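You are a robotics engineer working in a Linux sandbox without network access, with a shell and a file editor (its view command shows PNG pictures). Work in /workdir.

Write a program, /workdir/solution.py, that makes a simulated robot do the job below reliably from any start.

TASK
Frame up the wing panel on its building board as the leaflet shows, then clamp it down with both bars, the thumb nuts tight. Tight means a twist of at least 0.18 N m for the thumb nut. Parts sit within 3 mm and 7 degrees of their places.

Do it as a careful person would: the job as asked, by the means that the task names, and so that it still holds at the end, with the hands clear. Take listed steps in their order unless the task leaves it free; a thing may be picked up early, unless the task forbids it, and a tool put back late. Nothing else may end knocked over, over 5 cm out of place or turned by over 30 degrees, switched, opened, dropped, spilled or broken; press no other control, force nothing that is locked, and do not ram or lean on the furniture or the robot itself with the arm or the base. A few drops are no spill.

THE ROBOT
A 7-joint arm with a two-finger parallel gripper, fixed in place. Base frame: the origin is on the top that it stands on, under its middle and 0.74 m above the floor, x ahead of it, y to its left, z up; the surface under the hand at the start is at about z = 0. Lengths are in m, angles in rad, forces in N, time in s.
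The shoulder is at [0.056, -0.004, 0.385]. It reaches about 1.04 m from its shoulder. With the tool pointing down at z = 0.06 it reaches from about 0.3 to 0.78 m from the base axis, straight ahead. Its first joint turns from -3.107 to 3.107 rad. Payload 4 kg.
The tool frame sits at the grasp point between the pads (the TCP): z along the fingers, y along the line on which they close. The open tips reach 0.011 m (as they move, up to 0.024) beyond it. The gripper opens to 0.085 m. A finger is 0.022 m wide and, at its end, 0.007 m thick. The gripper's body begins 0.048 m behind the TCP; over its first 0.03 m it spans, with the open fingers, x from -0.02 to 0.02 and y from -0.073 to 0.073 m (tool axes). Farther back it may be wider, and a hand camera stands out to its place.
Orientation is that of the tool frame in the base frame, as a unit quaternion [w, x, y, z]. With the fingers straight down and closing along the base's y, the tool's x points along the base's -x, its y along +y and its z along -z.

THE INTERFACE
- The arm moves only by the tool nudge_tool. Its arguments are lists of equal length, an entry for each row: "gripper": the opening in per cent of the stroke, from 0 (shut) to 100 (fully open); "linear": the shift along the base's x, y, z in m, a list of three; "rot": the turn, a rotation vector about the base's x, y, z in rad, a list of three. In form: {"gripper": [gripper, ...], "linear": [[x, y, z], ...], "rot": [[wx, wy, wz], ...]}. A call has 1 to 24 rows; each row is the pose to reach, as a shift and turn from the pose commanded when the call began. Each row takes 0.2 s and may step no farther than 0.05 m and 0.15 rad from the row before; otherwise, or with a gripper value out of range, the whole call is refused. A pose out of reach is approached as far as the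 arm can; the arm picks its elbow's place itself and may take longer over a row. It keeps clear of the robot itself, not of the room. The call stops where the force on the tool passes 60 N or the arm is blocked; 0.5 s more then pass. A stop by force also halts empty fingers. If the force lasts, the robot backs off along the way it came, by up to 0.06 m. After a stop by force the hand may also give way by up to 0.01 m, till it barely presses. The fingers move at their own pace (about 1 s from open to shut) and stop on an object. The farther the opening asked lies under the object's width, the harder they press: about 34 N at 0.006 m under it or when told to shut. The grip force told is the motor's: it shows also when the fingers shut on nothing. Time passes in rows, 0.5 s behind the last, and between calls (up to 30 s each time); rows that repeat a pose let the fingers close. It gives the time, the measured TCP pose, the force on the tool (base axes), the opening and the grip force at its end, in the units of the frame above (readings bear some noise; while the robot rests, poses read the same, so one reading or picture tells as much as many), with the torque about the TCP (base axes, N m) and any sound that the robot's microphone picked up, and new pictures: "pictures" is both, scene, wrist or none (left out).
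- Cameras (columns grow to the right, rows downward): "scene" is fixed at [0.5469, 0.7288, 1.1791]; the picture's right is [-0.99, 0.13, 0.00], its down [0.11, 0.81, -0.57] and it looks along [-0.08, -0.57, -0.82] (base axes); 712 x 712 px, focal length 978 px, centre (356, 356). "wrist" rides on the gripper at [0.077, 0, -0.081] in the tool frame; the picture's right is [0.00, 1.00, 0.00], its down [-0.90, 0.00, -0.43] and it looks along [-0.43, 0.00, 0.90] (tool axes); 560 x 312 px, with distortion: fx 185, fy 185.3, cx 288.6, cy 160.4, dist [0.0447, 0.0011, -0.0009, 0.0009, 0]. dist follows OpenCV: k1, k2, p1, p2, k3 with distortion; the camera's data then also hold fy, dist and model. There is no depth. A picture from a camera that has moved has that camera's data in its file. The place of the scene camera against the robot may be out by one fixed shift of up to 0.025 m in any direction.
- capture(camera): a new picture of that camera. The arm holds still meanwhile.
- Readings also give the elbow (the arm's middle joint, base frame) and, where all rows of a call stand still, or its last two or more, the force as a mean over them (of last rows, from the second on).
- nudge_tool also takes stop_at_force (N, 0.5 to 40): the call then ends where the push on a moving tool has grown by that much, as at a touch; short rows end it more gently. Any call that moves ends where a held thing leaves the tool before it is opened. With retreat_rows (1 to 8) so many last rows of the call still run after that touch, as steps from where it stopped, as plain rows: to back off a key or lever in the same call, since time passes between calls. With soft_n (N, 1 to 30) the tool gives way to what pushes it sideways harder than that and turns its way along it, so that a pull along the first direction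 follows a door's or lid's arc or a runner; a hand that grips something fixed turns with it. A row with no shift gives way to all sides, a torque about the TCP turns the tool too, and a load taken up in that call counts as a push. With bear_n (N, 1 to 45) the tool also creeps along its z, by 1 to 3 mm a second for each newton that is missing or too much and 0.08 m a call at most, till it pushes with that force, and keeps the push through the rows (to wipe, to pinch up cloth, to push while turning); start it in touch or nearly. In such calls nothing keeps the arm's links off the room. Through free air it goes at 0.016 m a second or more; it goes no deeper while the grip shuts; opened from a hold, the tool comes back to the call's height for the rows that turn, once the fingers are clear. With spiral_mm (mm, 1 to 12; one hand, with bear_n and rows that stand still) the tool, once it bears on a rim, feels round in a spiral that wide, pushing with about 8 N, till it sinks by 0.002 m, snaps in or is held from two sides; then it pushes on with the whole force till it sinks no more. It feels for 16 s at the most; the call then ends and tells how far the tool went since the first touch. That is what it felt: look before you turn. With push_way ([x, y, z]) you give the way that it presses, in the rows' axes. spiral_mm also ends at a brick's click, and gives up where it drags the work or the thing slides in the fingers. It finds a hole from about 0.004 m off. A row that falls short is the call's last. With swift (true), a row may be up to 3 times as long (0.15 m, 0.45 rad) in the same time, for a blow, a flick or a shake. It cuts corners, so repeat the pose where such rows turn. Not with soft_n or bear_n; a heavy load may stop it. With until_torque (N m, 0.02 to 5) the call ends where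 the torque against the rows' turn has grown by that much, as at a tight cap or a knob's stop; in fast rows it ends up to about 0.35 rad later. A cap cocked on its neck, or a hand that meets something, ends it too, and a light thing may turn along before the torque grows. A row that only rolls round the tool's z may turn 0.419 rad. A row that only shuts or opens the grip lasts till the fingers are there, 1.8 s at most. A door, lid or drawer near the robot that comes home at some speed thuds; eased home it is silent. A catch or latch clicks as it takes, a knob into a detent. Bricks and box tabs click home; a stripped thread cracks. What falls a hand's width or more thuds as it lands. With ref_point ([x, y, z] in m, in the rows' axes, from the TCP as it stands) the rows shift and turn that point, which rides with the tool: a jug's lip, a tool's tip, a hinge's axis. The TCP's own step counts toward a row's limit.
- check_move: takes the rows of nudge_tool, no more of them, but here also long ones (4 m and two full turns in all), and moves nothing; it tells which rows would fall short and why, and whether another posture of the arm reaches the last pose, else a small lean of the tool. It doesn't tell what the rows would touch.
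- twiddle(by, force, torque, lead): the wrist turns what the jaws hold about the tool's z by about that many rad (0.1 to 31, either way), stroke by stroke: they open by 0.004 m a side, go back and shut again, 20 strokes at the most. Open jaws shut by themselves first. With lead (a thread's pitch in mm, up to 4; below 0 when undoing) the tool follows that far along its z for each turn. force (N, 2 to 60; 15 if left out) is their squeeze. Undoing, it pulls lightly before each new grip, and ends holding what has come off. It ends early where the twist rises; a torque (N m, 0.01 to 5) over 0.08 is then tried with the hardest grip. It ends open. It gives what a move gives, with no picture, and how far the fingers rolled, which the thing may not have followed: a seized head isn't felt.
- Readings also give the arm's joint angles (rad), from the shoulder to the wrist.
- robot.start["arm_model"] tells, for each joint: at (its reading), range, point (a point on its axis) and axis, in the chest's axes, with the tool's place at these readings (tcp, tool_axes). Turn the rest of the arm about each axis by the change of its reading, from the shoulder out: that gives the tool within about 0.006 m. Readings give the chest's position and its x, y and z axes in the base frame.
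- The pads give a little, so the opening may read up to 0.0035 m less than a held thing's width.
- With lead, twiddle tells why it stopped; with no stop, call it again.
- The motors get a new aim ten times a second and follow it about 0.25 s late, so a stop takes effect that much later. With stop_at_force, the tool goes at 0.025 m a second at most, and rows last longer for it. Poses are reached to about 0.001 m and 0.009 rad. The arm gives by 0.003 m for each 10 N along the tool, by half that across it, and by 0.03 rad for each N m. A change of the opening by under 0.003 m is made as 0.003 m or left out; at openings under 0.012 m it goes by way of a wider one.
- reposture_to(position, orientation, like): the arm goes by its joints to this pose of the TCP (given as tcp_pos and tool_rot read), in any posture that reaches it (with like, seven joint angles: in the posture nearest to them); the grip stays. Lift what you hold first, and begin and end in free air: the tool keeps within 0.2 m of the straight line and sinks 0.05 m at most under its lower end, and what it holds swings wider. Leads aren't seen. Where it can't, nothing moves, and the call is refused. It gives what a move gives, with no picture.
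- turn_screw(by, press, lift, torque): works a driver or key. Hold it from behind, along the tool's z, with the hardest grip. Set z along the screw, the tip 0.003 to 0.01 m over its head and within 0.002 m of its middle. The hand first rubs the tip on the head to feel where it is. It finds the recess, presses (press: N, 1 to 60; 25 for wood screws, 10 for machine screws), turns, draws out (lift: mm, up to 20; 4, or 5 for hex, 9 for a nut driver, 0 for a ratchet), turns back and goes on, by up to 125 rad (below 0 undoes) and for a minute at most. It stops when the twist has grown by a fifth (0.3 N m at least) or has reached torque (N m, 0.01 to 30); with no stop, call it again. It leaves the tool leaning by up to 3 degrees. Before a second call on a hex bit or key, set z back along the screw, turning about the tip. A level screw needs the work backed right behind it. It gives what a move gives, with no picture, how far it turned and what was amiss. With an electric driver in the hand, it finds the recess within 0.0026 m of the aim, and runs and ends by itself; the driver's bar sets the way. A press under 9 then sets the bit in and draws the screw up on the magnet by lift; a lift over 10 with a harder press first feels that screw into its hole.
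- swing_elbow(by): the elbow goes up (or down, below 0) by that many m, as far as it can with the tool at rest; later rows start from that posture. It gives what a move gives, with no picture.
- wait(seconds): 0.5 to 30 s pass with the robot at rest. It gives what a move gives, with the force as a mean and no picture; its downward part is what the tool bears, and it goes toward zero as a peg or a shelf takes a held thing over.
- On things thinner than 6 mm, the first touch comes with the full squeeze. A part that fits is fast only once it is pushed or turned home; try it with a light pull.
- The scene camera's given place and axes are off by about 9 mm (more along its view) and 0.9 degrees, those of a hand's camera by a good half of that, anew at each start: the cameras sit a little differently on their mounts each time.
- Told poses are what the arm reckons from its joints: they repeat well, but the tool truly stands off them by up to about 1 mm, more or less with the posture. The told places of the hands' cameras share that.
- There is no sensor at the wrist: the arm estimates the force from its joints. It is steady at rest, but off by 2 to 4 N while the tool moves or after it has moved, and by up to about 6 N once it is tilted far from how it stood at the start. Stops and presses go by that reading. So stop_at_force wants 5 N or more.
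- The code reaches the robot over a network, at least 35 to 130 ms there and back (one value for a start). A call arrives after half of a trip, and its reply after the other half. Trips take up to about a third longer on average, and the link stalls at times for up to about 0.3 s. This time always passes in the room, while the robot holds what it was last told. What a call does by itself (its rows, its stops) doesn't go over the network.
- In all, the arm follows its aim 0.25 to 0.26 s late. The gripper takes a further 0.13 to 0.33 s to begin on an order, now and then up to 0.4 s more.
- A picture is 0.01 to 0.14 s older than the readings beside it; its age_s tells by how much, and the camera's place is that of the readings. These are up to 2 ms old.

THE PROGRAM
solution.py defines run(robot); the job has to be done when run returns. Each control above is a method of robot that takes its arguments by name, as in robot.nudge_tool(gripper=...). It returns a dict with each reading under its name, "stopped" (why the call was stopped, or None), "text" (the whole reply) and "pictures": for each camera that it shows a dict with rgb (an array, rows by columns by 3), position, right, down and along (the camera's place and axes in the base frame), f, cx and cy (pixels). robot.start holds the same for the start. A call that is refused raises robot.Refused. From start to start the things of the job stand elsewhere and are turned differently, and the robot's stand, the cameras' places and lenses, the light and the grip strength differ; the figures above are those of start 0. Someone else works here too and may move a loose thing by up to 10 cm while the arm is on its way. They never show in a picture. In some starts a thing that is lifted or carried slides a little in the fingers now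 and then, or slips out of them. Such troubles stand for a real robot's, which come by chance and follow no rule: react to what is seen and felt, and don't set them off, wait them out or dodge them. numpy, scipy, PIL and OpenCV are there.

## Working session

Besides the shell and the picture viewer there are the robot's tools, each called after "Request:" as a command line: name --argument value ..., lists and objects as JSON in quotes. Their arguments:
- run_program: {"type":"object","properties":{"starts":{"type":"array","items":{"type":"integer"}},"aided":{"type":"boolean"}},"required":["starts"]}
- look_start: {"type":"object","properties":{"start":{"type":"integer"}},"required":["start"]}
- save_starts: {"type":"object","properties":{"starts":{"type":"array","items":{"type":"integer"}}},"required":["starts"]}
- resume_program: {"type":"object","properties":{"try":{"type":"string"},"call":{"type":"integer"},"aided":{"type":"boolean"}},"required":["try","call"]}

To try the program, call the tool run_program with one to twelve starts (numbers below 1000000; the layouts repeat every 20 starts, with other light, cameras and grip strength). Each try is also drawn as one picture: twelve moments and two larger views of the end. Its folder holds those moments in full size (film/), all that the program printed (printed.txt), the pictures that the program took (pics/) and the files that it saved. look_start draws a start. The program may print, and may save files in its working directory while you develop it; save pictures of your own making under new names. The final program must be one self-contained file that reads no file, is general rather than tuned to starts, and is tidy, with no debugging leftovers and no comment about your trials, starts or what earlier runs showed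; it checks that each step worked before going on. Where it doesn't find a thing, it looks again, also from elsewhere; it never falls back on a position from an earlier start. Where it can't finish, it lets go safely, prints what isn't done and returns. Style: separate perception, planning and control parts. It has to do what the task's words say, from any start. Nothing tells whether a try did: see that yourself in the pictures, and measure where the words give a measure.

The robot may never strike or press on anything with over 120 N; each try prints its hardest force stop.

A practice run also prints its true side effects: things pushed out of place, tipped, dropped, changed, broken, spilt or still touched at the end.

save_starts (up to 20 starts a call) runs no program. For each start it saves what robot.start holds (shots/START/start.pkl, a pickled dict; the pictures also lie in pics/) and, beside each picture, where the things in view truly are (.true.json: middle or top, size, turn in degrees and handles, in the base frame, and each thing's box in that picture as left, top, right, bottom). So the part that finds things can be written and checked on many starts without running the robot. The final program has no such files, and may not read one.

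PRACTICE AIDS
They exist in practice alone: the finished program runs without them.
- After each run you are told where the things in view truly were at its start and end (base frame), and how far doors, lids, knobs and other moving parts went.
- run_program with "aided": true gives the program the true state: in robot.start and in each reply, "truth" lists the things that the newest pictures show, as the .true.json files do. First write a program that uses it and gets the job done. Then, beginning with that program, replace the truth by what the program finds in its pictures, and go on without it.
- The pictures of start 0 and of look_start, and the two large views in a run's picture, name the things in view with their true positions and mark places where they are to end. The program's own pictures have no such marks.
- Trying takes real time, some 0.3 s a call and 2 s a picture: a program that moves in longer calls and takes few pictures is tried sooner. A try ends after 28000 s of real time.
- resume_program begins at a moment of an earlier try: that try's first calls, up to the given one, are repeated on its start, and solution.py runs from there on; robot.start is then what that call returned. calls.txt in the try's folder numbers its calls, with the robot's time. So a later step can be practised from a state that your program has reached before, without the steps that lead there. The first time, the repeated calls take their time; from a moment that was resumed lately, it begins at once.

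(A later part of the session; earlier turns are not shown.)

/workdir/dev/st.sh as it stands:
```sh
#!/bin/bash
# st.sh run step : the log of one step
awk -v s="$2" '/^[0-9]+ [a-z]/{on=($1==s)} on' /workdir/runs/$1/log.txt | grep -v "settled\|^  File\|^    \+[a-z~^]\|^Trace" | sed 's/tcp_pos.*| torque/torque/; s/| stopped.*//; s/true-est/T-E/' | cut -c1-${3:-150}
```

Request:
run_program --starts '[1,2,3,7,17,20,21,44,45,48,49,52]' --aided true

```text
start 1: the program ran to its end; ended at 568 s after 374 calls; force stops 0; side effects: none; picture: runs/029_start1/film.png
truly, at the start (base frame, m): leading edge strip middle [0.496, -0.086, 0.017], turned -135.0 degrees; main spar middle [0.501, -0.114, 0.02], turned -135.0 degrees; rear spar middle [0.517, -0.129, 0.018], turned -135.0 degrees; top stringer middle [0.544, -0.134, 0.016], turned -135.0 degrees; trailing edge strip middle [0.565, -0.155, 0.016], turned -135.0 degrees; root rib middle [0.627, 0.214, 0.018], turned -135.0 degrees; root rib middle [0.589, 0.176, 0.018], turned -135.0 degrees; wing rib middle [0.646, 0.233, 0.018], turned -135.0 degrees; wing rib middle [0.608, 0.195, 0.018], turned -135.0 degrees; wing rib middle [0.57, 0.157, 0.018], turned -135.0 degrees; wing rib middle [0.225, -0.188, 0.018], turned -135.0 degrees; wing rib middle [0.206, -0.207, 0.018], turned -135.0 degrees; wing rib middle [0.187, -0.226, 0.018], turned -135.0 degrees; wing rib middle [0.168, -0.246, 0.018], turned -135.0 degrees; wing rib middle [0.149, -0.265, 0.018], turned -135.0 degrees; wing tip block middle [0.311, -0.3, 0.017], turned -135.0 degrees
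truly, at the end (base frame, m): leading edge strip middle [0.366, 0.122, 0.003], turned -135.0 degrees; main spar middle [0.501, -0.114, 0.02], turned -135.0 degrees; rear spar middle [0.517, -0.129, 0.018], turned -135.0 degrees; top stringer middle [0.544, -0.134, 0.016], turned -135.0 degrees; trailing edge strip middle [0.565, -0.155, 0.016], turned -135.0 degrees; root rib middle [0.627, 0.214, 0.018], turned -135.0 degrees; root rib middle [0.589, 0.176, 0.018], turned -135.0 degrees; wing rib middle [0.646, 0.233, 0.018], turned -135.0 degrees; wing rib middle [0.608, 0.195, 0.018], turned -135.0 degrees; wing rib middle [0.57, 0.157, 0.018], turned -135.0 degrees; wing rib middle [0.225, -0.188, 0.018], turned -135.0 degrees; wing rib middle [0.206, -0.207, 0.018], turned -135.0 degrees; wing rib middle [0.187, -0.226, 0.018], turned -135.0 degrees; wing rib middle [0.168, -0.246, 0.018], turned -135.0 degrees; wing rib middle [0.149, -0.265, 0.018], turned -135.0 degrees; wing tip block middle [0.311, -0.3, 0.017], turned -135.0 degrees

start 2: the program ran to its end; ended at 527 s after 336 calls; force stops 0; side effects: none; picture: runs/029_start2/film.png
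truly, at the start (base frame, m): leading edge strip middle [0.567, -0.016, 0.017], turned -135.0 degrees; main spar middle [0.572, -0.043, 0.02], turned -135.0 degrees; rear spar middle [0.583, -0.064, 0.018], turned -135.0 degrees; top stringer middle [0.614, -0.063, 0.016], turned -135.0 degrees; trailing edge strip middle [0.636, -0.084, 0.016], turned -135.0 degrees; root rib middle [0.698, 0.285, 0.018], turned -135.0 degrees; root rib middle [0.66, 0.247, 0.018], turned -135.0 degrees; wing rib middle [0.717, 0.304, 0.018], turned -135.0 degrees; wing rib middle [0.679, 0.266, 0.018], turned -135.0 degrees; wing rib middle [0.641, 0.228, 0.018], turned -135.0 degrees; wing rib middle [0.296, -0.118, 0.018], turned -135.0 degrees; wing rib middle [0.277, -0.137, 0.018], turned -135.0 degrees; wing rib middle [0.258, -0.156, 0.018], turned -135.0 degrees; wing rib middle [0.238, -0.175, 0.018], turned -135.0 degrees; wing rib middle [0.219, -0.194, 0.018], turned -135.0 degrees; wing tip block middle [0.388, -0.224, 0.017], turned -139.0 degrees
truly, at the end (base frame, m): leading edge strip middle [0.567, -0.016, 0.017], turned -135.0 degrees; main spar middle [0.572, -0.043, 0.02], turned -135.0 degrees; rear spar middle [0.583, -0.064, 0.018], turned -135.0 degrees; top stringer middle [0.415, 0.278, 0.004], turned -135.0 degrees; trailing edge strip middle [0.636, -0.084, 0.016], turned -135.0 degrees; root rib middle [0.698, 0.285, 0.018], turned -135.0 degrees; root rib middle [0.66, 0.247, 0.018], turned -135.0 degrees; wing rib middle [0.717, 0.304, 0.018], turned -135.0 degrees; wing rib middle [0.679, 0.266, 0.018], turned -135.0 degrees; wing rib middle [0.641, 0.228, 0.018], turned -135.0 degrees; wing rib middle [0.296, -0.118, 0.018], turned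 -135.0 degrees; wing rib middle [0.277, -0.137, 0.018], turned -135.0 degrees; wing rib middle [0.258, -0.156, 0.018], turned -135.0 degrees; wing rib middle [0.238, -0.175, 0.018], turned -135.0 degrees; wing rib middle [0.219, -0.194, 0.018], turned -135.0 degrees; wing tip block middle [0.388, -0.224, 0.017], turned -139.0 degrees

start 3: the program ran to its end; ended at 637 s after 385 calls; force stops 0; side effects: none; picture: runs/029_start3/film.png
truly, at the start (base frame, m): leading edge strip middle [0.412, 0.19, 0.017], turned -90.0 degrees; main spar middle [0.435, 0.174, 0.02], turned -90.0 degrees; rear spar middle [0.457, 0.174, 0.018], turned -90.0 degrees; top stringer middle [0.479, 0.19, 0.016], turned -90.0 degrees; trailing edge strip middle [0.509, 0.19, 0.016], turned -90.0 degrees; root rib middle [0.292, 0.495, 0.018], turned -90.0 degrees; root rib middle [0.292, 0.441, 0.018], turned -90.0 degrees; wing rib middle [0.292, 0.522, 0.018], turned -90.0 degrees; wing rib middle [0.292, 0.468, 0.018], turned -90.0 degrees; wing rib middle [0.292, 0.414, 0.018], turned -90.0 degrees; wing rib middle [0.292, -0.074, 0.018], turned -90.0 degrees; wing rib middle [0.292, -0.101, 0.018], turned -90.0 degrees; wing rib middle [0.292, -0.128, 0.018], turned -90.0 degrees; wing rib middle [0.292, -0.155, 0.018], turned -90.0 degrees; wing rib middle [0.292, -0.182, 0.018], turned -90.0 degrees; wing tip block middle [0.431, -0.102, 0.017], turned -90.0 degrees
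truly, at the end (base frame, m): leading edge strip middle [0.412, 0.19, 0.017], turned -90.0 degrees; main spar middle [0.435, 0.174, 0.02], turned -90.0 degrees; rear spar middle [0.127, 0.465, 0.006], turned -90.0 degrees; top stringer middle [0.479, 0.19, 0.016], turned -90.0 degrees; trailing edge strip middle [0.509, 0.19, 0.016], turned -90.0 degrees; root rib middle [0.292, 0.495, 0.018], turned -90.0 degrees; root rib middle [0.292, 0.441, 0.018], turned -90.0 degrees; wing rib middle [0.292, 0.522, 0.018], turned -90.0 degrees; wing rib middle [0.292, 0.468, 0.018], turned -90.0 degrees; wing rib middle [0.292, 0.414, 0.018], turned -90.0 degrees; wing rib middle [0.292, -0.074, 0.018], turned -90.0 degrees; wing rib middle [0.292, -0.101, 0.018], turned -90.0 degrees; wing rib middle [0.292, -0.128, 0.018], turned -90.0 degrees; wing rib middle [0.292, -0.155, 0.018], turned -90.0 degrees; wing rib middle [0.292, -0.182, 0.018], turned -90.0 degrees; wing tip block middle [0.431, -0.102, 0.017], turned -90.0 degrees

start 7: the program ran to its end; ended at 591 s after 382 calls; force stops 0; side effects: none; picture: runs/029_start7/film.png
truly, at the start (base frame, m): leading edge strip middle [0.412, 0.19, 0.017], turned -90.0 degrees; main spar middle [0.435, 0.174, 0.02], turned -90.0 degrees; rear spar middle [0.457, 0.174, 0.018], turned -90.0 degrees; top stringer middle [0.479, 0.19, 0.016], turned -90.0 degrees; trailing edge strip middle [0.509, 0.19, 0.016], turned -90.0 degrees; root rib middle [0.292, 0.495, 0.018], turned -90.0 degrees; root rib middle [0.292, 0.441, 0.018], turned -90.0 degrees; wing rib middle [0.292, 0.522, 0.018], turned -90.0 degrees; wing rib middle [0.292, 0.468, 0.018], turned -90.0 degrees; wing rib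 middle [0.292, 0.414, 0.018], turned -90.0 degrees; wing rib middle [0.292, -0.074, 0.018], turned -90.0 degrees; wing rib middle [0.292, -0.101, 0.018], turned -90.0 degrees; wing rib middle [0.292, -0.128, 0.018], turned -90.0 degrees; wing rib middle [0.292, -0.155, 0.018], turned -90.0 degrees; wing rib middle [0.292, -0.182, 0.018], turned -90.0 degrees; wing tip block middle [0.431, -0.083, 0.017], turned -87.0 degrees
truly, at the end (base frame, m): leading edge strip middle [0.174, 0.243, 0.003], turned -90.0 degrees; main spar middle [0.435, 0.174, 0.02], turned -90.0 degrees; rear spar middle [0.457, 0.174, 0.018], turned -90.0 degrees; top stringer middle [0.479, 0.19, 0.016], turned -90.0 degrees; trailing edge strip middle [0.509, 0.19, 0.016], turned -90.0 degrees; root rib middle [0.292, 0.495, 0.018], turned -90.0 degrees; root rib middle [0.292, 0.441, 0.018], turned -90.0 degrees; wing rib middle [0.292, 0.522, 0.018], turned -90.0 degrees; wing rib middle [0.292, 0.468, 0.018], turned -90.0 degrees; wing rib middle [0.292, 0.414, 0.018], turned -90.0 degrees; wing rib middle [0.292, -0.074, 0.018], turned -90.0 degrees; wing rib middle [0.292, -0.101, 0.018], turned -90.0 degrees; wing rib middle [0.292, -0.128, 0.018], turned -90.0 degrees; wing rib middle [0.292, -0.155, 0.018], turned -90.0 degrees; wing rib middle [0.292, -0.182, 0.018], turned -90.0 degrees; wing tip block middle [0.431, -0.083, 0.017], turned -87.0 degrees

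start 17: the program ran to its end; ended at 598 s after 377 calls; force stops 0; side effects: none; picture: runs/029_start17/film.png
truly, at the start (base frame, m): leading edge strip middle [0.581, 0.002, 0.017], turned -45.0 degrees; main spar middle [0.609, 0.007, 0.02], turned -45.0 degrees; rear spar middle [0.624, 0.022, 0.018], turned -45.0 degrees; top stringer middle [0.629, 0.049, 0.016], turned -45.0 degrees; trailing edge strip middle [0.65, 0.07, 0.016], turned -45.0 degrees; root rib middle [0.281, 0.133, 0.018], turned -45.0 degrees; root rib middle [0.319, 0.094, 0.018], turned -45.0 degrees; wing rib middle [0.262, 0.152, 0.018], turned -45.0 degrees; wing rib middle [0.3, 0.113, 0.018], turned -45.0 degrees; wing rib middle [0.338, 0.075, 0.018], turned -45.0 degrees; wing rib middle [0.683, -0.27, 0.018], turned -45.0 degrees; wing rib middle [0.702, -0.289, 0.018], turned -45.0 degrees; wing rib middle [0.722, -0.308, 0.018], turned -45.0 degrees; wing rib middle [0.741, -0.327, 0.018], turned -45.0 degrees; wing rib middle [0.76, -0.346, 0.018], turned -45.0 degrees; wing tip block middle [0.795, -0.184, 0.017], turned -45.0 degrees
truly, at the end (base frame, m): leading edge strip middle [0.581, 0.002, 0.017], turned -45.0 degrees; main spar middle [0.516, -0.07, 0.024], turned -42.0 degrees; rear spar middle [0.624, 0.022, 0.018], turned -45.0 degrees; top stringer middle [0.629, 0.049, 0.016], turned -45.0 degrees; trailing edge strip middle [0.65, 0.07, 0.016], turned -45.0 degrees; root rib middle [0.281, 0.133, 0.018], turned -45.0 degrees; root rib middle [0.319, 0.094, 0.018], turned -45.0 degrees; wing rib middle [0.262, 0.152, 0.018], turned -45.0 degrees; wing rib middle [0.3, 0.113, 0.018], turned -45.0 degrees; wing rib middle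 [0.338, 0.075, 0.018], turned -45.0 degrees; wing rib middle [0.683, -0.27, 0.018], turned -45.0 degrees; wing rib middle [0.702, -0.289, 0.018], turned -45.0 degrees; wing rib middle [0.722, -0.308, 0.018], turned -45.0 degrees; wing rib middle [0.741, -0.327, 0.018], turned -45.0 degrees; wing rib middle [0.76, -0.346, 0.018], turned -45.0 degrees; wing tip block middle [0.795, -0.184, 0.017], turned -45.0 degrees

start 20: the program ran to its end; ended at 1465 s after 623 calls; force stops 0; side effects: wing nut is still touched; picture: runs/029_start20/film.png
truly, at the start (base frame, m): leading edge strip middle [0.496, -0.086, 0.017], turned -135.0 degrees; main spar middle [0.501, -0.114, 0.02], turned -135.0 degrees; rear spar middle [0.517, -0.129, 0.018], turned -135.0 degrees; top stringer middle [0.544, -0.134, 0.016], turned -135.0 degrees; trailing edge strip middle [0.565, -0.155, 0.016], turned -135.0 degrees; root rib middle [0.627, 0.214, 0.018], turned -135.0 degrees; root rib middle [0.589, 0.176, 0.018], turned -135.0 degrees; wing rib middle [0.646, 0.233, 0.018], turned -135.0 degrees; wing rib middle [0.608, 0.195, 0.018], turned -135.0 degrees; wing rib middle [0.57, 0.157, 0.018], turned -135.0 degrees; wing rib middle [0.225, -0.188, 0.018], turned -135.0 degrees; wing rib middle [0.206, -0.207, 0.018], turned -135.0 degrees; wing rib middle [0.187, -0.226, 0.018], turned -135.0 degrees; wing rib middle [0.168, -0.246, 0.018], turned -135.0 degrees; wing rib middle [0.149, -0.265, 0.018], turned -135.0 degrees; wing tip block middle [0.311, -0.3, 0.017], turned -135.0 degrees
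truly, at the end (base frame, m): leading edge strip middle [0.352, 0.058, 0.023], turned -135.0 degrees; main spar middle [0.364, 0.024, 0.026], turned -135.0 degrees; rear spar middle [0.399, -0.012, 0.024], turned -135.0 degrees; top stringer middle [0.39, 0.02, 0.033], turned -135.0 degrees; trailing edge strip middle [0.434, -0.024, 0.022], turned -135.0 degrees; root rib middle [0.481, 0.111, 0.028], turned -135.0 degrees; root rib middle [0.508, 0.138, 0.028], turned -135.0 degrees; wing rib middle [0.267, -0.104, 0.028], turned -136.0 degrees; wing rib middle [0.428, 0.058, 0.028], turned -135.0 degrees; wing rib middle [0.455, 0.084, 0.028], turned -135.0 degrees; wing rib middle [0.401, 0.031, 0.028], turned -135.0 degrees; wing rib middle [0.374, 0.004, 0.028], turned -135.0 degrees; wing rib middle [0.347, -0.023, 0.028], turned -135.0 degrees; wing rib middle [0.32, -0.05, 0.028], turned -135.0 degrees; wing rib middle [0.293, -0.077, 0.028], turned -135.0 degrees; wing tip block middle [0.252, -0.123, 0.027], turned -135.0 degrees
seated 16
FAILED at 20 TypeError("'NoneType' object is not subscriptable")

start 21: the program ran to its end; ended at 1181 s after 588 calls; force stops 0; side effects: wing nut is still touched; picture: runs/029_start21/film.png
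truly, at the start (base frame, m): leading edge strip middle [0.496, -0.086, 0.017], turned -135.0 degrees; main spar middle [0.501, -0.114, 0.02], turned -135.0 degrees; rear spar middle [0.517, -0.129, 0.018], turned -135.0 degrees; top stringer middle [0.544, -0.134, 0.016], turned -135.0 degrees; trailing edge strip middle [0.565, -0.155, 0.016], turned -135.0 degrees; root rib middle [0.627, 0.214, 0.018], turned -135.0 degrees; root rib middle [0.589, 0.176, 0.018], turned -135.0 degrees; wing rib middle [0.646, 0.233, 0.018], turned -135.0 degrees; wing rib middle [0.608, 0.195, 0.018], turned -135.0 degrees; wing rib middle [0.57, 0.157, 0.018], turned -135.0 degrees; wing rib middle [0.225, -0.188, 0.018], turned -135.0 degrees; wing rib middle [0.206, -0.207, 0.018], turned -135.0 degrees; wing rib middle [0.187, -0.226, 0.018], turned -135.0 degrees; wing rib middle [0.168, -0.246, 0.018], turned -135.0 degrees; wing rib middle [0.149, -0.265, 0.018], turned -135.0 degrees; wing tip block middle [0.311, -0.3, 0.017], turned -135.0 degrees
truly, at the end (base frame, m): leading edge strip middle [0.352, 0.058, 0.023], turned -135.0 degrees; main spar middle [0.365, 0.023, 0.026], turned -135.0 degrees; rear spar middle [0.4, -0.012, 0.024], turned -135.0 degrees; top stringer middle [0.391, 0.02, 0.033], turned -135.0 degrees; trailing edge strip middle [0.435, -0.024, 0.022], turned -135.0 degrees; root rib middle [0.482, 0.111, 0.028], turned -135.0 degrees; root rib middle [0.509, 0.138, 0.028], turned -135.0 degrees; wing rib middle [0.267, -0.104, 0.028], turned -135.0 degrees; wing rib middle [0.428, 0.057, 0.028], turned -135.0 degrees; wing rib middle [0.402, 0.031, 0.028], turned -135.0 degrees; wing rib middle [0.375, 0.004, 0.028], turned -135.0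 degrees; wing rib middle [0.348, -0.023, 0.028], turned -135.0 degrees; wing rib middle [0.321, -0.05, 0.028], turned -135.0 degrees; wing rib middle [0.294, -0.077, 0.028], turned -135.0 degrees; wing tip block middle [0.252, -0.123, 0.027], turned -134.0 degrees; clamp bar middle [0.474, 0.092, 0.041], turned -135.0 degrees
seated 16
FAILED at 20 TypeError("'NoneType' object is not subscriptable")

start 44: the program ran to its end; ended at 1328 s after 829 calls; force stops 0; side effects: none; picture: runs/029_start44/film.png
truly, at the start (base frame, m): leading edge strip middle [0.492, -0.091, 0.017], turned -135.0 degrees; main spar middle [0.501, -0.114, 0.02], turned -135.0 degrees; rear spar middle [0.517, -0.129, 0.018], turned -135.0 degrees; top stringer middle [0.544, -0.134, 0.016], turned -135.0 degrees; trailing edge strip middle [0.565, -0.155, 0.016], turned -135.0 degrees; root rib middle [0.627, 0.214, 0.018], turned -135.0 degrees; root rib middle [0.589, 0.176, 0.018], turned -135.0 degrees; wing rib middle [0.646, 0.233, 0.018], turned -135.0 degrees; wing rib middle [0.608, 0.195, 0.018], turned -135.0 degrees; wing rib middle [0.57, 0.157, 0.018], turned -135.0 degrees; wing rib middle [0.225, -0.188, 0.018], turned -135.0 degrees; wing rib middle [0.206, -0.207, 0.018], turned -135.0 degrees; wing rib middle [0.187, -0.226, 0.018], turned -135.0 degrees; wing rib middle [0.168, -0.246, 0.018], turned -135.0 degrees; wing rib middle [0.149, -0.265, 0.018], turned -135.0 degrees; wing tip block middle [0.312, -0.3, 0.017], turned -133.0 degrees
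truly, at the end (base frame, m): leading edge strip middle [0.352, 0.058, 0.023], turned -135.0 degrees; main spar middle [0.364, 0.024, 0.026], turned -135.0 degrees; rear spar middle [0.399, -0.012, 0.024], turned -135.0 degrees; top stringer middle [0.39, 0.02, 0.033], turned -135.0 degrees; trailing edge strip middle [0.434, -0.024, 0.022], turned -135.0 degrees; root rib middle [0.482, 0.111, 0.028], turned -136.0 degrees; root rib middle [0.509, 0.138, 0.028], turned -135.0 degrees; wing rib middle [0.267, -0.104, 0.028], turned -136.0 degrees; wing rib middle [0.428, 0.057, 0.028], turned -136.0 degrees; wing rib middle [0.455, 0.084, 0.028], turned -136.0 degrees; wing rib middle [0.401, 0.031, 0.028], turned -136.0 degrees; wing rib middle [0.374, 0.004, 0.028], turned -135.0 degrees; wing rib middle [0.347, -0.023, 0.028], turned -136.0 degrees; wing rib middle [0.32, -0.05, 0.028], turned -136.0 degrees; wing rib middle [0.294, -0.077, 0.028], turned -135.0 degrees; wing tip block middle [0.251, -0.123, 0.027], turned -135.0 degrees
GAVE UP 19 Trouble('there is no clear way for the hand')
seated 16

start 45: the program ran to its end; ended at 1770 s after 997 calls; force stops 0; side effects: none; picture: runs/029_start45/film.png
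truly, at the start (base frame, m): leading edge strip middle [0.532, -0.051, 0.017], turned -135.0 degrees; main spar middle [0.537, -0.078, 0.02], turned -135.0 degrees; rear spar middle [0.552, -0.094, 0.018], turned -135.0 degrees; top stringer middle [0.579, -0.098, 0.016], turned -135.0 degrees; trailing edge strip middle [0.6, -0.119, 0.016], turned -135.0 degrees; root rib middle [0.663, 0.25, 0.018], turned -135.0 degrees; root rib middle [0.625, 0.211, 0.018], turned -135.0 degrees; wing rib middle [0.682, 0.269, 0.018], turned -135.0 degrees; wing rib middle [0.644, 0.23, 0.018], turned -135.0 degrees; wing rib middle [0.605, 0.192, 0.018], turned -135.0 degrees; wing rib middle [0.26, -0.153, 0.018], turned -135.0 degrees; wing rib middle [0.241, -0.172, 0.018], turned -135.0 degrees; wing rib middle [0.222, -0.191, 0.018], turned -135.0 degrees; wing rib middle [0.203, -0.21, 0.018], turned -135.0 degrees; wing rib middle [0.184, -0.229, 0.018], turned -135.0 degrees; wing tip block middle [0.334, -0.277, 0.017], turned -135.0 degrees
truly, at the end (base frame, m): leading edge strip middle [0.387, 0.094, 0.023], turned -135.0 degrees; main spar middle [0.4, 0.059, 0.026], turned -135.0 degrees; rear spar middle [0.435, 0.024, 0.024], turned -135.0 degrees; top stringer middle [0.426, 0.056, 0.033], turned -135.0 degrees; trailing edge strip middle [0.47, 0.011, 0.022], turned -135.0 degrees; root rib middle [0.517, 0.147, 0.028], turned -135.0 degrees; root rib middle [0.544, 0.174, 0.028], turned -135.0 degrees; wing rib middle [0.302, -0.068, 0.028], turned -135.0 degrees; wing rib middle [0.463, 0.093, 0.028], turned -135.0 degrees; wing rib middle [0.49, 0.12, 0.028], turned -135.0 degrees; wing rib middle [0.437, 0.066, 0.028], turned -135.0 degrees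; wing rib middle [0.41, 0.039, 0.028], turned -135.0 degrees; wing rib middle [0.383, 0.012, 0.028], turned -135.0 degrees; wing rib middle [0.356, -0.015, 0.028], turned -135.0 degrees; wing rib middle [0.329, -0.042, 0.028], turned -135.0 degrees; wing tip block middle [0.287, -0.088, 0.027], turned -134.0 degrees
seated 16

start 48: the program ran to its end; ended at 10552 s after 1665 calls; force stops 0; side effects: none; picture: runs/029_start48/film.png
truly, at the start (base frame, m): leading edge strip middle [0.412, 0.19, 0.017], turned -90.0 degrees; main spar middle [0.435, 0.174, 0.02], turned -90.0 degrees; rear spar middle [0.457, 0.174, 0.018], turned -90.0 degrees; top stringer middle [0.479, 0.19, 0.016], turned -90.0 degrees; trailing edge strip middle [0.509, 0.19, 0.016], turned -90.0 degrees; root rib middle [0.292, 0.495, 0.018], turned -90.0 degrees; root rib middle [0.292, 0.441, 0.018], turned -90.0 degrees; wing rib middle [0.292, 0.522, 0.018], turned -90.0 degrees; wing rib middle [0.292, 0.468, 0.018], turned -90.0 degrees; wing rib middle [0.292, 0.414, 0.018], turned -90.0 degrees; wing rib middle [0.292, -0.074, 0.018], turned -90.0 degrees; wing rib middle [0.292, -0.101, 0.018], turned -90.0 degrees; wing rib middle [0.292, -0.128, 0.018], turned -90.0 degrees; wing rib middle [0.292, -0.155, 0.018], turned -90.0 degrees; wing rib middle [0.292, -0.182, 0.018], turned -90.0 degrees; wing tip block middle [0.432, -0.093, 0.017], turned -90.0 degrees
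truly, at the end (base frame, m): leading edge strip middle [0.208, 0.19, 0.023], turned -90.0 degrees; main spar middle [0.241, 0.174, 0.026], turned -90.0 degrees; rear spar middle [0.291, 0.174, 0.024], turned -90.0 degrees; top stringer middle [0.262, 0.19, 0.033], turned -90.0 degrees; trailing edge strip middle [0.324, 0.19, 0.022], turned -90.0 degrees; root rib middle [0.262, 0.319, 0.028], turned -90.0 degrees; root rib middle [0.262, 0.357, 0.028], turned -90.0 degrees; wing rib middle [0.262, 0.243, 0.028], turned -90.0 degrees; wing rib middle [0.262, 0.015, 0.028], turned -90.0 degrees; wing rib middle [0.262, 0.281, 0.028], turned -90.0 degrees; wing rib middle [0.262, 0.205, 0.028], turned -90.0 degrees; wing rib middle [0.262, 0.167, 0.028], turned -90.0 degrees; wing rib middle [0.262, 0.053, 0.028], turned -90.0 degrees; wing rib middle [0.262, 0.129, 0.028], turned -90.0 degrees; wing rib middle [0.262, 0.091, 0.028], turned -90.0 degrees; wing tip block middle [0.265, -0.01, 0.027], turned -90.0 degrees
GAVE UP 19 Trouble('the thumb nut would not go home')
seated 17

start 49: the program ran to its end; ended at 1347 s after 708 calls; force stops 0; side effects: none; picture: runs/029_start49/film.png
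truly, at the start (base frame, m): leading edge strip middle [0.34, -0.362, 0.017], turned 180.0 degrees; main spar middle [0.324, -0.385, 0.02], turned 180.0 degrees; rear spar middle [0.324, -0.407, 0.018], turned 180.0 degrees; top stringer middle [0.34, -0.429, 0.016], turned 180.0 degrees; trailing edge strip middle [0.34, -0.459, 0.016], turned 180.0 degrees; root rib middle [0.645, -0.243, 0.018], turned 180.0 degrees; root rib middle [0.591, -0.242, 0.018], turned 180.0 degrees; wing rib middle [0.672, -0.243, 0.018], turned 180.0 degrees; wing rib middle [0.618, -0.243, 0.018], turned 180.0 degrees; wing rib middle [0.564, -0.242, 0.018], turned 180.0 degrees; wing rib middle [0.076, -0.242, 0.018], turned 180.0 degrees; wing rib middle [0.049, -0.242, 0.018], turned 180.0 degrees; wing rib middle [0.022, -0.242, 0.018], turned 180.0 degrees; wing rib middle [-0.005, -0.242, 0.018], turned 180.0 degrees; wing rib middle [-0.032, -0.242, 0.018], turned 180.0 degrees; wing tip block middle [0.056, -0.382, 0.017], turned 177.0 degrees
truly, at the end (base frame, m): leading edge strip middle [0.34, -0.158, 0.023], turned -180.0 degrees; main spar middle [0.324, -0.191, 0.026], turned 180.0 degrees; rear spar middle [0.324, -0.241, 0.024], turned 180.0 degrees; top stringer middle [0.34, -0.212, 0.033], turned 180.0 degrees; trailing edge strip middle [0.34, -0.275, 0.022], turned 180.0 degrees; root rib middle [0.469, -0.213, 0.028], turned -180.0 degrees; root rib middle [0.507, -0.213, 0.028], turned -180.0 degrees; wing rib middle [0.393, -0.212, 0.028], turned -180.0 degrees; wing rib middle [0.165, -0.212, 0.028], turned -180.0 degrees; wing rib middle [0.431, -0.213, 0.028], turned -180.0 degrees; wing rib middle [0.355, -0.212, 0.028], turned -180.0 degrees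; wing rib middle [0.317, -0.212, 0.028], turned -180.0 degrees; wing rib middle [0.279, -0.212, 0.028], turned 180.0 degrees; wing rib middle [0.241, -0.212, 0.028], turned 180.0 degrees; wing rib middle [0.203, -0.212, 0.028], turned -180.0 degrees; wing tip block middle [0.14, -0.216, 0.027], turned 180.0 degrees
seated 17

start 52: the program ran to its end; ended at 1230 s after 653 calls; force stops 0; side effects: none; picture: runs/029_start52/film.png
truly, at the start (base frame, m): leading edge strip middle [0.526, -0.057, 0.017], turned -135.0 degrees; main spar middle [0.537, -0.078, 0.02], turned -135.0 degrees; rear spar middle [0.552, -0.094, 0.018], turned -135.0 degrees; top stringer middle [0.579, -0.098, 0.016], turned -135.0 degrees; trailing edge strip middle [0.6, -0.12, 0.016], turned -135.0 degrees; root rib middle [0.663, 0.249, 0.018], turned -135.0 degrees; root rib middle [0.625, 0.211, 0.018], turned -135.0 degrees; wing rib middle [0.682, 0.269, 0.018], turned -135.0 degrees; wing rib middle [0.644, 0.23, 0.018], turned -135.0 degrees; wing rib middle [0.605, 0.192, 0.018], turned -135.0 degrees; wing rib middle [0.26, -0.153, 0.018], turned -135.0 degrees; wing rib middle [0.241, -0.172, 0.018], turned -135.0 degrees; wing rib middle [0.222, -0.191, 0.018], turned -135.0 degrees; wing rib middle [0.203, -0.21, 0.018], turned -135.0 degrees; wing rib middle [0.184, -0.229, 0.018], turned -135.0 degrees; wing tip block middle [0.346, -0.265, 0.017], turned -135.0 degrees
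truly, at the end (base frame, m): leading edge strip middle [0.387, 0.093, 0.023], turned -135.0 degrees; main spar middle [0.4, 0.059, 0.026], turned -135.0 degrees; rear spar middle [0.435, 0.023, 0.024], turned -135.0 degrees; top stringer middle [0.426, 0.055, 0.033], turned -135.0 degrees; trailing edge strip middle [0.47, 0.011, 0.022], turned -135.0 degrees; root rib middle [0.517, 0.146, 0.028], turned -135.0 degrees; root rib middle [0.544, 0.173, 0.028], turned -135.0 degrees; wing rib middle [0.33, -0.042, 0.028], turned -135.0 degrees; wing rib middle [0.464, 0.093, 0.028], turned -135.0 degrees; wing rib middle [0.491, 0.119, 0.028], turned -135.0 degrees; wing rib middle [0.437, 0.066, 0.028], turned -135.0 degrees; wing rib middle [0.41, 0.039, 0.028], turned -135.0 degrees; wing rib middle [0.383, 0.012, 0.028], turned -135.0 degrees; wing rib middle [0.357, -0.015, 0.028], turned -135.0 degrees; wing tip block middle [0.287, -0.088, 0.027], turned -136.0 degrees; clamp bar middle [0.509, 0.127, 0.041], turned -135.0 degrees
GAVE UP 12 Trouble('the wing rib is stuck where the fingers cannot get at it')
seated 18
```

```bash
cd /workdir/runs; for s in 1 2 3 7 17; do echo == $s; grep -v "settled\|touch\|fit pick\|CLEARING" 029_start$s/log.txt | sed 's/true-est/T-E/' | cut -c1-130 | awk '/fit locate/{print "  loc",$4,$5,$6,$7,$8,$9,$10,$11,$13;next} /grasp/{next} {print}' | tr '\n' ';' | sed 's/  */ /g' | cut -c1-2200; echo; done
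```

```text
== 1
found 20 leaflet [282.0 216.0] board [-0.5 0.1 0.7 0.0 0.0 0.0];0 leading edge call 65 t 107.3; UPRIGHT; shut 5.9; loc 0.99 187 [-155.2 -150.8 3.7 90.0 0.1 0.1] 3; shut 10.5; WAY prop; loc 0.87 127 [-75.2 -81.7 16.6 24.6 0.4 -0.1] 0; UPRIGHT; shut 0.0; DROPPED the fingers did not shut on the part call 113; loc 0.85 89 [-75.9 -82.5 16.0 24.3 0.2 0.1] 0; UPRIGHT; shut 0.0; DROPPED the fingers did not shut on the part call 137; loc 0.83 86 [-75.6 -82.6 16.2 24.1 0.3 -0.0] 0; UPRIGHT; shut 0.0; DROPPED the fingers did not shut on the part call 158; loc 0.84 81 [-75.4 -82.6 16.0 24.0 0.2 0.1] 0; UPRIGHT; shut 0.0; DROPPED the fingers did not shut on the part call 180; loc 0.84 93 [-75.2 -82.7 15.8 23.2 0.1 0.1] 0; UPRIGHT; shut 0.0; DROPPED the fingers did not shut on the part call 204; loc 0.84 87 [-75.5 -82.5 16.2 24.6 0.2 0.0] 0; UPRIGHT; shut 0.0; DROPPED the fingers did not shut on the part call 226; loc 0.83 83 [-75.4 -82.5 16.1 24.5 0.3 0.1] 0; UPRIGHT; shut 0.0; DROPPED the fingers did not shut on the part call 248; ! reposture_to None ; loc 0.83 77 [-75.5 -82.4 16.1 24.4 0.2 0.1] 0; UPRIGHT; shut 0.0; DROPPED the fingers did not shut on the part call 271; loc 0.82 89 [-75.5 -82.7 16.1 23.4 0.3 0.0] 0; UPRIGHT; shut 0.0; DROPPED the fingers did not shut on the part call 294; loc 0.83 85 [-75.4 -82.4 16.2 24.8 0.2 0.0] 0; UPRIGHT; shut 0.0; DROPPED the fingers did not shut on the part call 318; loc 0.84 85 [-75.1 -82.5 16.1 24.5 0.2 0.1] 0; UPRIGHT; shut 0.0; DROPPED the fingers did not shut on the part call 339; ! reposture_to None ; loc 0.83 84 [-75.2 -82.5 15.8 26.9 0.2 0.1] 0; UPRIGHT; shut 0.0; DROPPED the fingers did not shut on the part call 362; loc 0.84 92 [-75.6 -82.7 15.7 26.6 0.2 0.0] 0; END True;

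== 2
found 20 leaflet [280.0 214.0] board [0.2 0.3 0.5 -0.0 0.0 -0.0];0 top stringer call 63 t 101.4; UPRIGHT; shut 4.7; loc 0.98 182 [-85.0 -140.6 3.6 -0.0 0.0 0.3] 0; UPRIGHT; shut 4.7; loc 0.98 186 [-120.4 -161.7 4.2 -0.0 0.0 -0.0] 0; UPRIGHT; shut 4.7; loc 1.00 186 [-84.7 -149.0 2.3 -90.0 -0.2 0.2] 1; shut 6.8; WAY prop; loc 0.97 139 [76.0 -79.3 14.3 -90.0 -0.3 0.1] 1; shut 4.7; shut 4.7; WAY stand_up; loc 1.00 191 [-119.9 -171.1 2.9 0.0 -0.0 0.3] 0; UPRIGHT; shut 4.7; loc 1.00 188 [-119.7 -165.9 3.2 0.0 -0.0 0.0] 0; UPRIGHT; shut 4.7; loc 1.00 186 [-84.1 -139.3 2.6 0.0 -0.0 0.0] 0; UPRIGHT; shut 6.8; loc 1.00 188 [-120.5 -160.8 2.1 -90.0 0.3 -0.3] 1; shut 6.8; WAY prop; loc 0.99 141 [76.3 -80.1 14.9 47.7 0.1 0.1] 3; shut 5.3; shut 4.7; WAY stand_up; loc 0.99 222 [-120.2 -169.9 3.6 0.0 0.0 0.3] 0; UPRIGHT; shut 4.7; ! nudge_tool stopped in row 7: the held thing left the tool; the commanded pose is now the measured one ; DROPPED the part slipped out of the fingers call 267; shut 0.0; loc 0.98 187 [-119.6 -172.6 4.0 -0.0 -0.0 0.0] 0; UPRIGHT; shut 4.7; loc 0.99 188 [-120.4 -165.2 4.0 -0.0 0.0 0.2] 0; UPRIGHT; shut 4.7; loc 1.00 185 [-84.2 -142.6 3.9 0.0 -0.0 0.2] 0; UPRIGHT; shut 4.7; loc 1.00 188 [-119.9 -165.0 4.0 -0.0 0.0 -0.0] 0; END True;

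== 3
found 20 leaflet [278.0 214.0] board [0.1 -0.2 0.2 -0.0 -0.0 -0.0];0 rear spar call 65 t 103.2; UPRIGHT; shut 2.8; loc 0.96 221 [-295.4 -139.2 2.2 -90.0 -0.2 0.2] 1; shut 10.8; WAY prop; loc 0.94 224 [-15.9 41.3 25.4 -71.8 -0.2 0.2] 1; shut 2.8; shut 2.8; WAY stand_up; loc 0.94 271 [-295.7 -136.3 5.6 -0.0 0.0 0.1] 0; UPRIGHT; shut 2.8; loc 0.91 196 [-294.9 -131.2 5.8 -0.0 0.0 0.2] 0; UPRIGHT; shut 2.8; loc 0.90 202 [-295.0 -141.1 5.5 -0.0 0.0 -0.0] 0; UPRIGHT; shut 2.8; loc 0.90 196 [-294.9 -131.2 6.0 -0.0 0.0 0.1] 0; UPRIGHT; shut 2.8; loc 0.90 200 [-294.2 -141.9 5.7 0.0 -0.0 0.2] 0; UPRIGHT; shut 2.8; loc 0.00 0 [-295.0 -135.0 5.5 0.0 0.0 0.0] 0; loc 0.99 263 [-294.4 -115.4 2.0 -90.0 -0.1 0.1] 1; SEARCH [-294.4 -115.4 2.0 -90.0 -0.1 0.1]; shut 10.8; WAY prop; loc 0.94 224 [-17.3 41.3 25.7 -72.5 -0.3 0.5] 1; shut 2.8; shut 2.8; WAY stand_up; loc 0.93 267 [-295.0 -135.7 5.5 0.0 0.0 0.0] 0; UPRIGHT; shut 2.8; loc 0.72 164 [-294.2 -145.9 5.8 0.0 -0.0 0.8] 0; UPRIGHT; shut 2.8; loc 0.96 216 [-294.8 -134.9 2.6 90.0 -0.0 -0.0] 3; shut 10.8; WAY prop; loc 0.91 214 [-16.0 40.9 24.9 90.0 -0.1 -0.3] 3; shut 2.8; shut 2.8; WAY stand_up; loc 0.94 240 [-294.9 -135.5 5.6 -0.0 -0.0 -0.0] 0; END True;

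== 7
found 20 leaflet [280.0 248.0] board [0.1 0.1 0.9 -0.0 -0.0 -0.0];0 leading edge call 62 t 103.3; UPRIGHT; shut 6.0; loc 0.86 166 [-260.2 -147.6 5.4 0.0 -0.0 -0.1] 0; UPRIGHT; shut 6.0; loc 0.97 192 [-259.4 -131.5 3.8 105.6 0.1 0.1] 3; shut 0.0; DROPPED the fingers did not shut on the part call 124; WAY prop; loc 0.97 206 [-259.8 -123.3 3.6 90.0 -0.7 -0.7] 3; shut 10.4; WAY prop; loc 0.82 125 [-75.6 -82.4 16.1 31.1 0.8 -0.1] 0; UPRIGHT; shut 0.0; DROPPED the fingers did not shut on the part call 169; loc 0.77 68 [-75.1 -82.5 14.9 31.1 0.8 0.1] 0; UPRIGHT; shut 0.0; DROPPED the fingers did not shut on the part call 190; loc 0.87 90 [-74.9 -83.1 15.2 32.2 0.6 -0.0] 0; UPRIGHT; shut 0.0; DROPPED the fingers did not shut on the part call 214; loc 0.80 75 [-75.0 -82.8 14.4 33.5 0.8 -0.0] 0; UPRIGHT; shut 0.0; DROPPED the fingers did not shut on the part call 236; loc 0.77 67 [-75.3 -82.6 14.2 32.4 0.7 0.2] 0; UPRIGHT; shut 0.0; DROPPED the fingers did not shut on the part call 259; loc 0.83 67 [-75.4 -82.3 14.4 31.2 0.7 0.1] 0; UPRIGHT; shut 0.0; DROPPED the fingers did not shut on the part call 282; loc 0.88 96 [-74.5 -83.0 15.2 32.5 0.6 -0.0] 0; UPRIGHT; shut 0.0; DROPPED the fingers did not shut on the part call 303; loc 0.83 80 [-74.5 -82.7 14.7 32.9 0.8 0.0] 0; UPRIGHT; shut 0.0; DROPPED the fingers did not shut on the part call 326; loc 0.84 81 [-74.8 -82.7 15.1 32.0 0.6 0.1] 0; UPRIGHT; shut 0.0; DROPPED the fingers did not shut on the part call 347; loc 0.82 78 [-74.9 -82.7 15.5 31.4 0.8 0.1] 0; UPRIGHT; shut 0.0; DROPPED the fingers did not shut on the part call 371; loc 0.85 82 [-74.3 -82.7 14.8 32.1 0.6 -0.0] 0; END True;

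== 17
found 20 leaflet [286.0 194.0] board [0.0 -0.8 0.6 -0.0 0.0 -0.0];0 main spar call 60 t 95.2; UPRIGHT; shut 2.7; loc 0.93 213 [55.1 -141.3 7.9 0.0 -0.0 -0.2] 0; UPRIGHT; shut 2.7; loc 0.94 224 [54.2 -130.1 1.0 90.0 0.3 0.3] 3; shut 15.9; WAY prop; loc 0.92 210 [-16.2 41.0 24.8 90.0 -0.0 -0.3] 3; shut 2.7; shut 2.7; WAY stand_up; loc 0.93 256 [55.3 -135.0 7.8 -0.0 0.0 -0.2] 0; UPRIGHT; shut 2.7; loc 0.96 225 [55.6 -135.6 1.2 -90.0 0.1 -0.1] 1; shut 15.9; WAY prop; loc 0.86 64 [-14.2 37.6 8.1 48.8 -0.1 -0.0] 3; loc 0.86 134 [-15.7 57.0 24.4 -90.0 -1.9 2.4] 1; SEARCH [-15.7 57.0 24.4 -90.0 -1.9 2.4]; shut 3.2; shut 2.7; WAY stand_up; loc 0.94 256 [54.8 -134.6 7.9 0.0 -0.0 -0.3] 0; UPRIGHT; shut 2.7; loc 0.95 226 [54.3 -134.3 1.0 90.0 0.0 0.0] 3; shut 15.9; WAY prop; loc 0.93 216 [-15.2 41.3 24.7 90.0 -0.1 -0.4] 3; shut 3.2; shut 2.7; WAY stand_up; loc 0.94 257 [55.6 -134.8 7.9 -0.0 -0.0 -0.1] 0; UPRIGHT; shut 2.7; loc 0.95 222 [54.4 -136.6 1.3 -90.0 0.6 -0.6] 1; shut 15.9; ! nudge_tool stopped in row 3: the held thing left the tool; the commanded pose is now the measured one ; DROPPED the part slipped out of the fingers call 311; WAY prop; shut 0.0; loc 0.94 221 [54.0 -130.3 1.2 -90.0 0.7 -0.7] 1; shut 15.9; ! nudge_tool stopped in row 3: the held thing left the tool; the commanded pose is now the measured one ; DROPPED the part slipped out of the fingers call 330; WAY prop; shut 0.0; loc 0.93 217 [53.3 -126.6 1.2 -90.0 0.6 -0.6] 1; shut 15.9; WAY prop; loc 0.35 44 [-15.1 40.9 15.4 71.0 2.2 -3.6] 3; loc 0.89 140 [-15.2 53.2 24.4 -90.0 -2.1 2.7] 1; SEARCH [-15.2 53.2 24.4 -90.0 -2.1 2.7]; END False;
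```

```bash
cd /workdir/dev; ./st.sh 029_start20 20 170; ./st.sh 029_start20 19 170 | grep -v twiddle
```

```text
20 review
   review main spar 0.99 188 [0.1 -0.4 -1.1 -0.0 -0.0 0.0] T-E [-0.9 -0.4 -0.0] yaw 0.0 tilt 0.0
   misfit 1.5 x [0.1 -0.4 -1.1 -0.0 -0.0 0.0] | seat T-E [-0.9 -0.4 -0.0] yaw 0.0 tilt 0.0
   review rear spar 0.89 236 [-0.8 -0.5 -3.4 -0.0 0.0 0.0] T-E [-0.2 -0.1 0.5] yaw 0.0 tilt 0.0
   misfit 4.7 x [-0.8 -0.5 -3.4 -0.0 0.0 0.0] | seat T-E [-0.2 -0.1 0.5] yaw 0.0 tilt 0.0
   review trailing edge 0.89 286 [0.1 0.3 0.5 0.0 -0.0 -0.0] T-E [-0.5 -0.1 0.5] yaw 0.0 tilt 0.0
   misfit 0.8 x [0.1 0.3 0.5 0.0 -0.0 -0.0] | seat T-E [-0.5 -0.1 0.5] yaw 0.0 tilt 0.0
   review root rib 0.61 42 [-1.6 -1.0 -1.9 -0.0 -0.0 0.2] T-E [-0.3 -0.1 0.5] yaw 0.0 tilt 0.0
   misfit 3.6 x [-1.6 -1.0 -1.9 -0.0 -0.0 0.2] | seat T-E [-0.3 -0.1 0.5] yaw 0.0 tilt 0.0
   review root rib 0.89 123 [0.9 -0.2 1.0 0.0 -0.0 -0.1] T-E [-0.2 -0.1 0.5] yaw 0.0 tilt 0.0
   misfit 1.8 x [0.9 -0.2 1.0 0.0 -0.0 -0.1] | seat T-E [-0.2 -0.1 0.5] yaw 0.0 tilt 0.0
   review wing rib 0.86 235 [0.1 0.0 -0.1 -0.0 -0.0 -0.0] T-E [-0.7 0.6 0.5] yaw 0.0 tilt 0.0
   misfit 0.2 x [0.1 0.0 -0.1 -0.0 -0.0 -0.0] | seat T-E [-0.7 0.6 0.5] yaw 0.0 tilt 0.0
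   review wing rib 0.78 244 [0.0 -1.5 0.1 0.0 0.0 -0.1] T-E [-1.2 -0.1 0.5] yaw 0.0 tilt 0.0
   misfit 2.0 x [0.0 -1.5 0.1 0.0 0.0 -0.1] | seat T-E [-1.2 -0.1 0.5] yaw 0.0 tilt 0.0
   review wing rib 0.88 273 [0.2 -0.8 0.1 -0.0 -0.0 0.0] T-E [-1.0 -0.1 0.5] yaw 0.0 tilt 0.0
   misfit 1.0 x [0.2 -0.8 0.1 -0.0 -0.0 0.0] | seat T-E [-1.0 -0.1 0.5] yaw 0.0 tilt 0.0
   review wing rib 0.92 281 [-0.2 -0.9 0.2 -0.0 -0.0 -0.1] T-E [-0.8 -0.1 0.5] yaw 0.0 tilt 0.0
   misfit 1.2 x [-0.2 -0.9 0.2 -0.0 -0.0 -0.1] | seat T-E [-0.8 -0.1 0.5] yaw 0.0 tilt 0.0
   review wing rib 0.90 284 [-0.5 -0.8 -0.3 0.0 0.0 -0.1] T-E [-0.7 -0.1 0.5] yaw 0.0 tilt 0.0
   misfit 1.3 x [-0.5 -0.8 -0.3 0.0 0.0 -0.1] | seat T-E [-0.7 -0.1 0.5] yaw 0.0 tilt 0.0
   review wing rib 0.88 248 [-0.2 -0.4 -0.5 -0.0 0.0 -0.2] T-E [-0.5 -0.1 0.5] yaw 0.0 tilt 0.0
   misfit 0.9 x [-0.2 -0.4 -0.5 -0.0 0.0 -0.2] | seat T-E [-0.5 -0.1 0.5] yaw 0.0 tilt 0.0
   review wing rib 0.86 141 [-0.4 -2.7 1.1 0.0 0.0 -0.4] T-E [-0.3 -0.1 0.5] yaw 0.0 tilt 0.0
   misfit 4.0 x [-0.4 -2.7 1.1 0.0 0.0 -0.4] | seat T-E [-0.3 -0.1 0.5] yaw 0.0 tilt 0.0
   review wing rib 0.83 104 [0.7 0.9 -2.9 -0.0 -0.0 -0.4] T-E [-0.8 0.6 0.5] yaw -1.0 tilt 0.0
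   misfit 4.1 x [0.7 0.9 -2.9 -0.0 -0.0 -0.4] | seat T-E [-0.8 0.6 0.5] yaw -1.0 tilt 0.0
   review leading edge 0.84 244 [-0.1 1.9 0.6 -0.0 -0.0 0.0] T-E [-0.5 0.1 -0.3] yaw 0.0 tilt 0.0
   misfit 2.7 x [-0.1 1.9 0.6 -0.0 -0.0 0.0] | seat T-E [-0.5 0.1 -0.3] yaw 0.0 tilt 0.0
   review top stringer 0.97 218 [0.7 -0.7 0.1 -0.0 -0.0 -0.0] T-E [-0.5 -0.1 0.5] yaw 0.0 tilt 0.0
   misfit 1.3 x [0.7 -0.7 0.1 -0.0 -0.0 -0.0] | seat T-E [-0.5 -0.1 0.5] yaw 0.0 tilt 0.0
   review tip block 0.79 175 [0.1 0.4 -0.1 0.0 0.0 0.3] T-E [-1.2 0.5 0.0] yaw 0.0 tilt 0.0
   misfit 0.6 x [0.1 0.4 -0.1 0.0 0.0 0.3] | seat T-E [-1.2 0.5 0.0] yaw 0.0 tilt 0.0
   review bar 0.88 297 [0.7 0.6 0.5 0.0 0.0 -0.2] 
   misfit 1.4 x [0.7 0.6 0.5 0.0 0.0 -0.2] | seat 
   review bar 0.86 388 [-0.2 0.4 0.5 -0.0 -0.0 -0.2] 
   misfit 0.9 x [-0.2 0.4 0.5 -0.0 -0.0 -0.2] | seat 
   review thumb nut 0.79 116 [0.0 -0.1 0.5 -0.0 0.0 0.8] 
   misfit 0.5 x [0.0 -0.1 0.5 -0.0 0.0 0.8] | seat 
   review thumb nut 0.90 137 [-0.0 0.2 0.3 0.0 0.0 1.7] 
   misfit 0.4 x [-0.0 0.2 0.3 0.0 0.0 1.7] | seat 
   shut 24.0
    DEV(B,first)
 TypeError("'NoneType' object is not subscriptable")
19 thumb nut call 492 t 869.0
   grasp [278.5 392.2 6.5] [5.0 -5.0 24.1 -46.5 20.0 18.9 36.5 0.0]
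   fit pick #129 0.95 38 [-0.2 -0.3 -0.0 -0.0 -0.0 -0.1] 
   touch [0.2 -0.3 -0.9] [2.0 -2.3 -0.5]  call 500
   shut 25.9
   held #130 [-0.3 0.6 -0.0 -0.0 -0.0 -0.0] 
   touch [-0.3 0.6 -0.0] [3.0 -3.4 3.1]  call 510
   DROPPED the arm fell short of its aim call 538
   ! reposture_to None 
   fit locate #133 0.93 74 [97.7 85.4 52.1 -0.0 -0.0 31.9] stance 0 
   misfit 0.8 x [-0.3 0.4 0.6 -0.0 -0.0 31.9] | seat 
   DROPPED the arm fell short of its aim call 557
   DROPPED the arm fell short of its aim call 562
   ! reposture_to None 
   fit locate #136 0.95 75 [97.9 85.1 52.2 -0.0 -0.0 32.2] stance 0 
   misfit 0.7 x [-0.1 0.1 0.7 -0.0 -0.0 32.2] | seat 
   fit locate #139 0.96 46 [97.9 85.0 51.8 -0.0 0.0 0.5] stance 0 
   misfit 0.4 x [-0.1 -0.0 0.3 -0.0 0.0 0.5] | seat 
```

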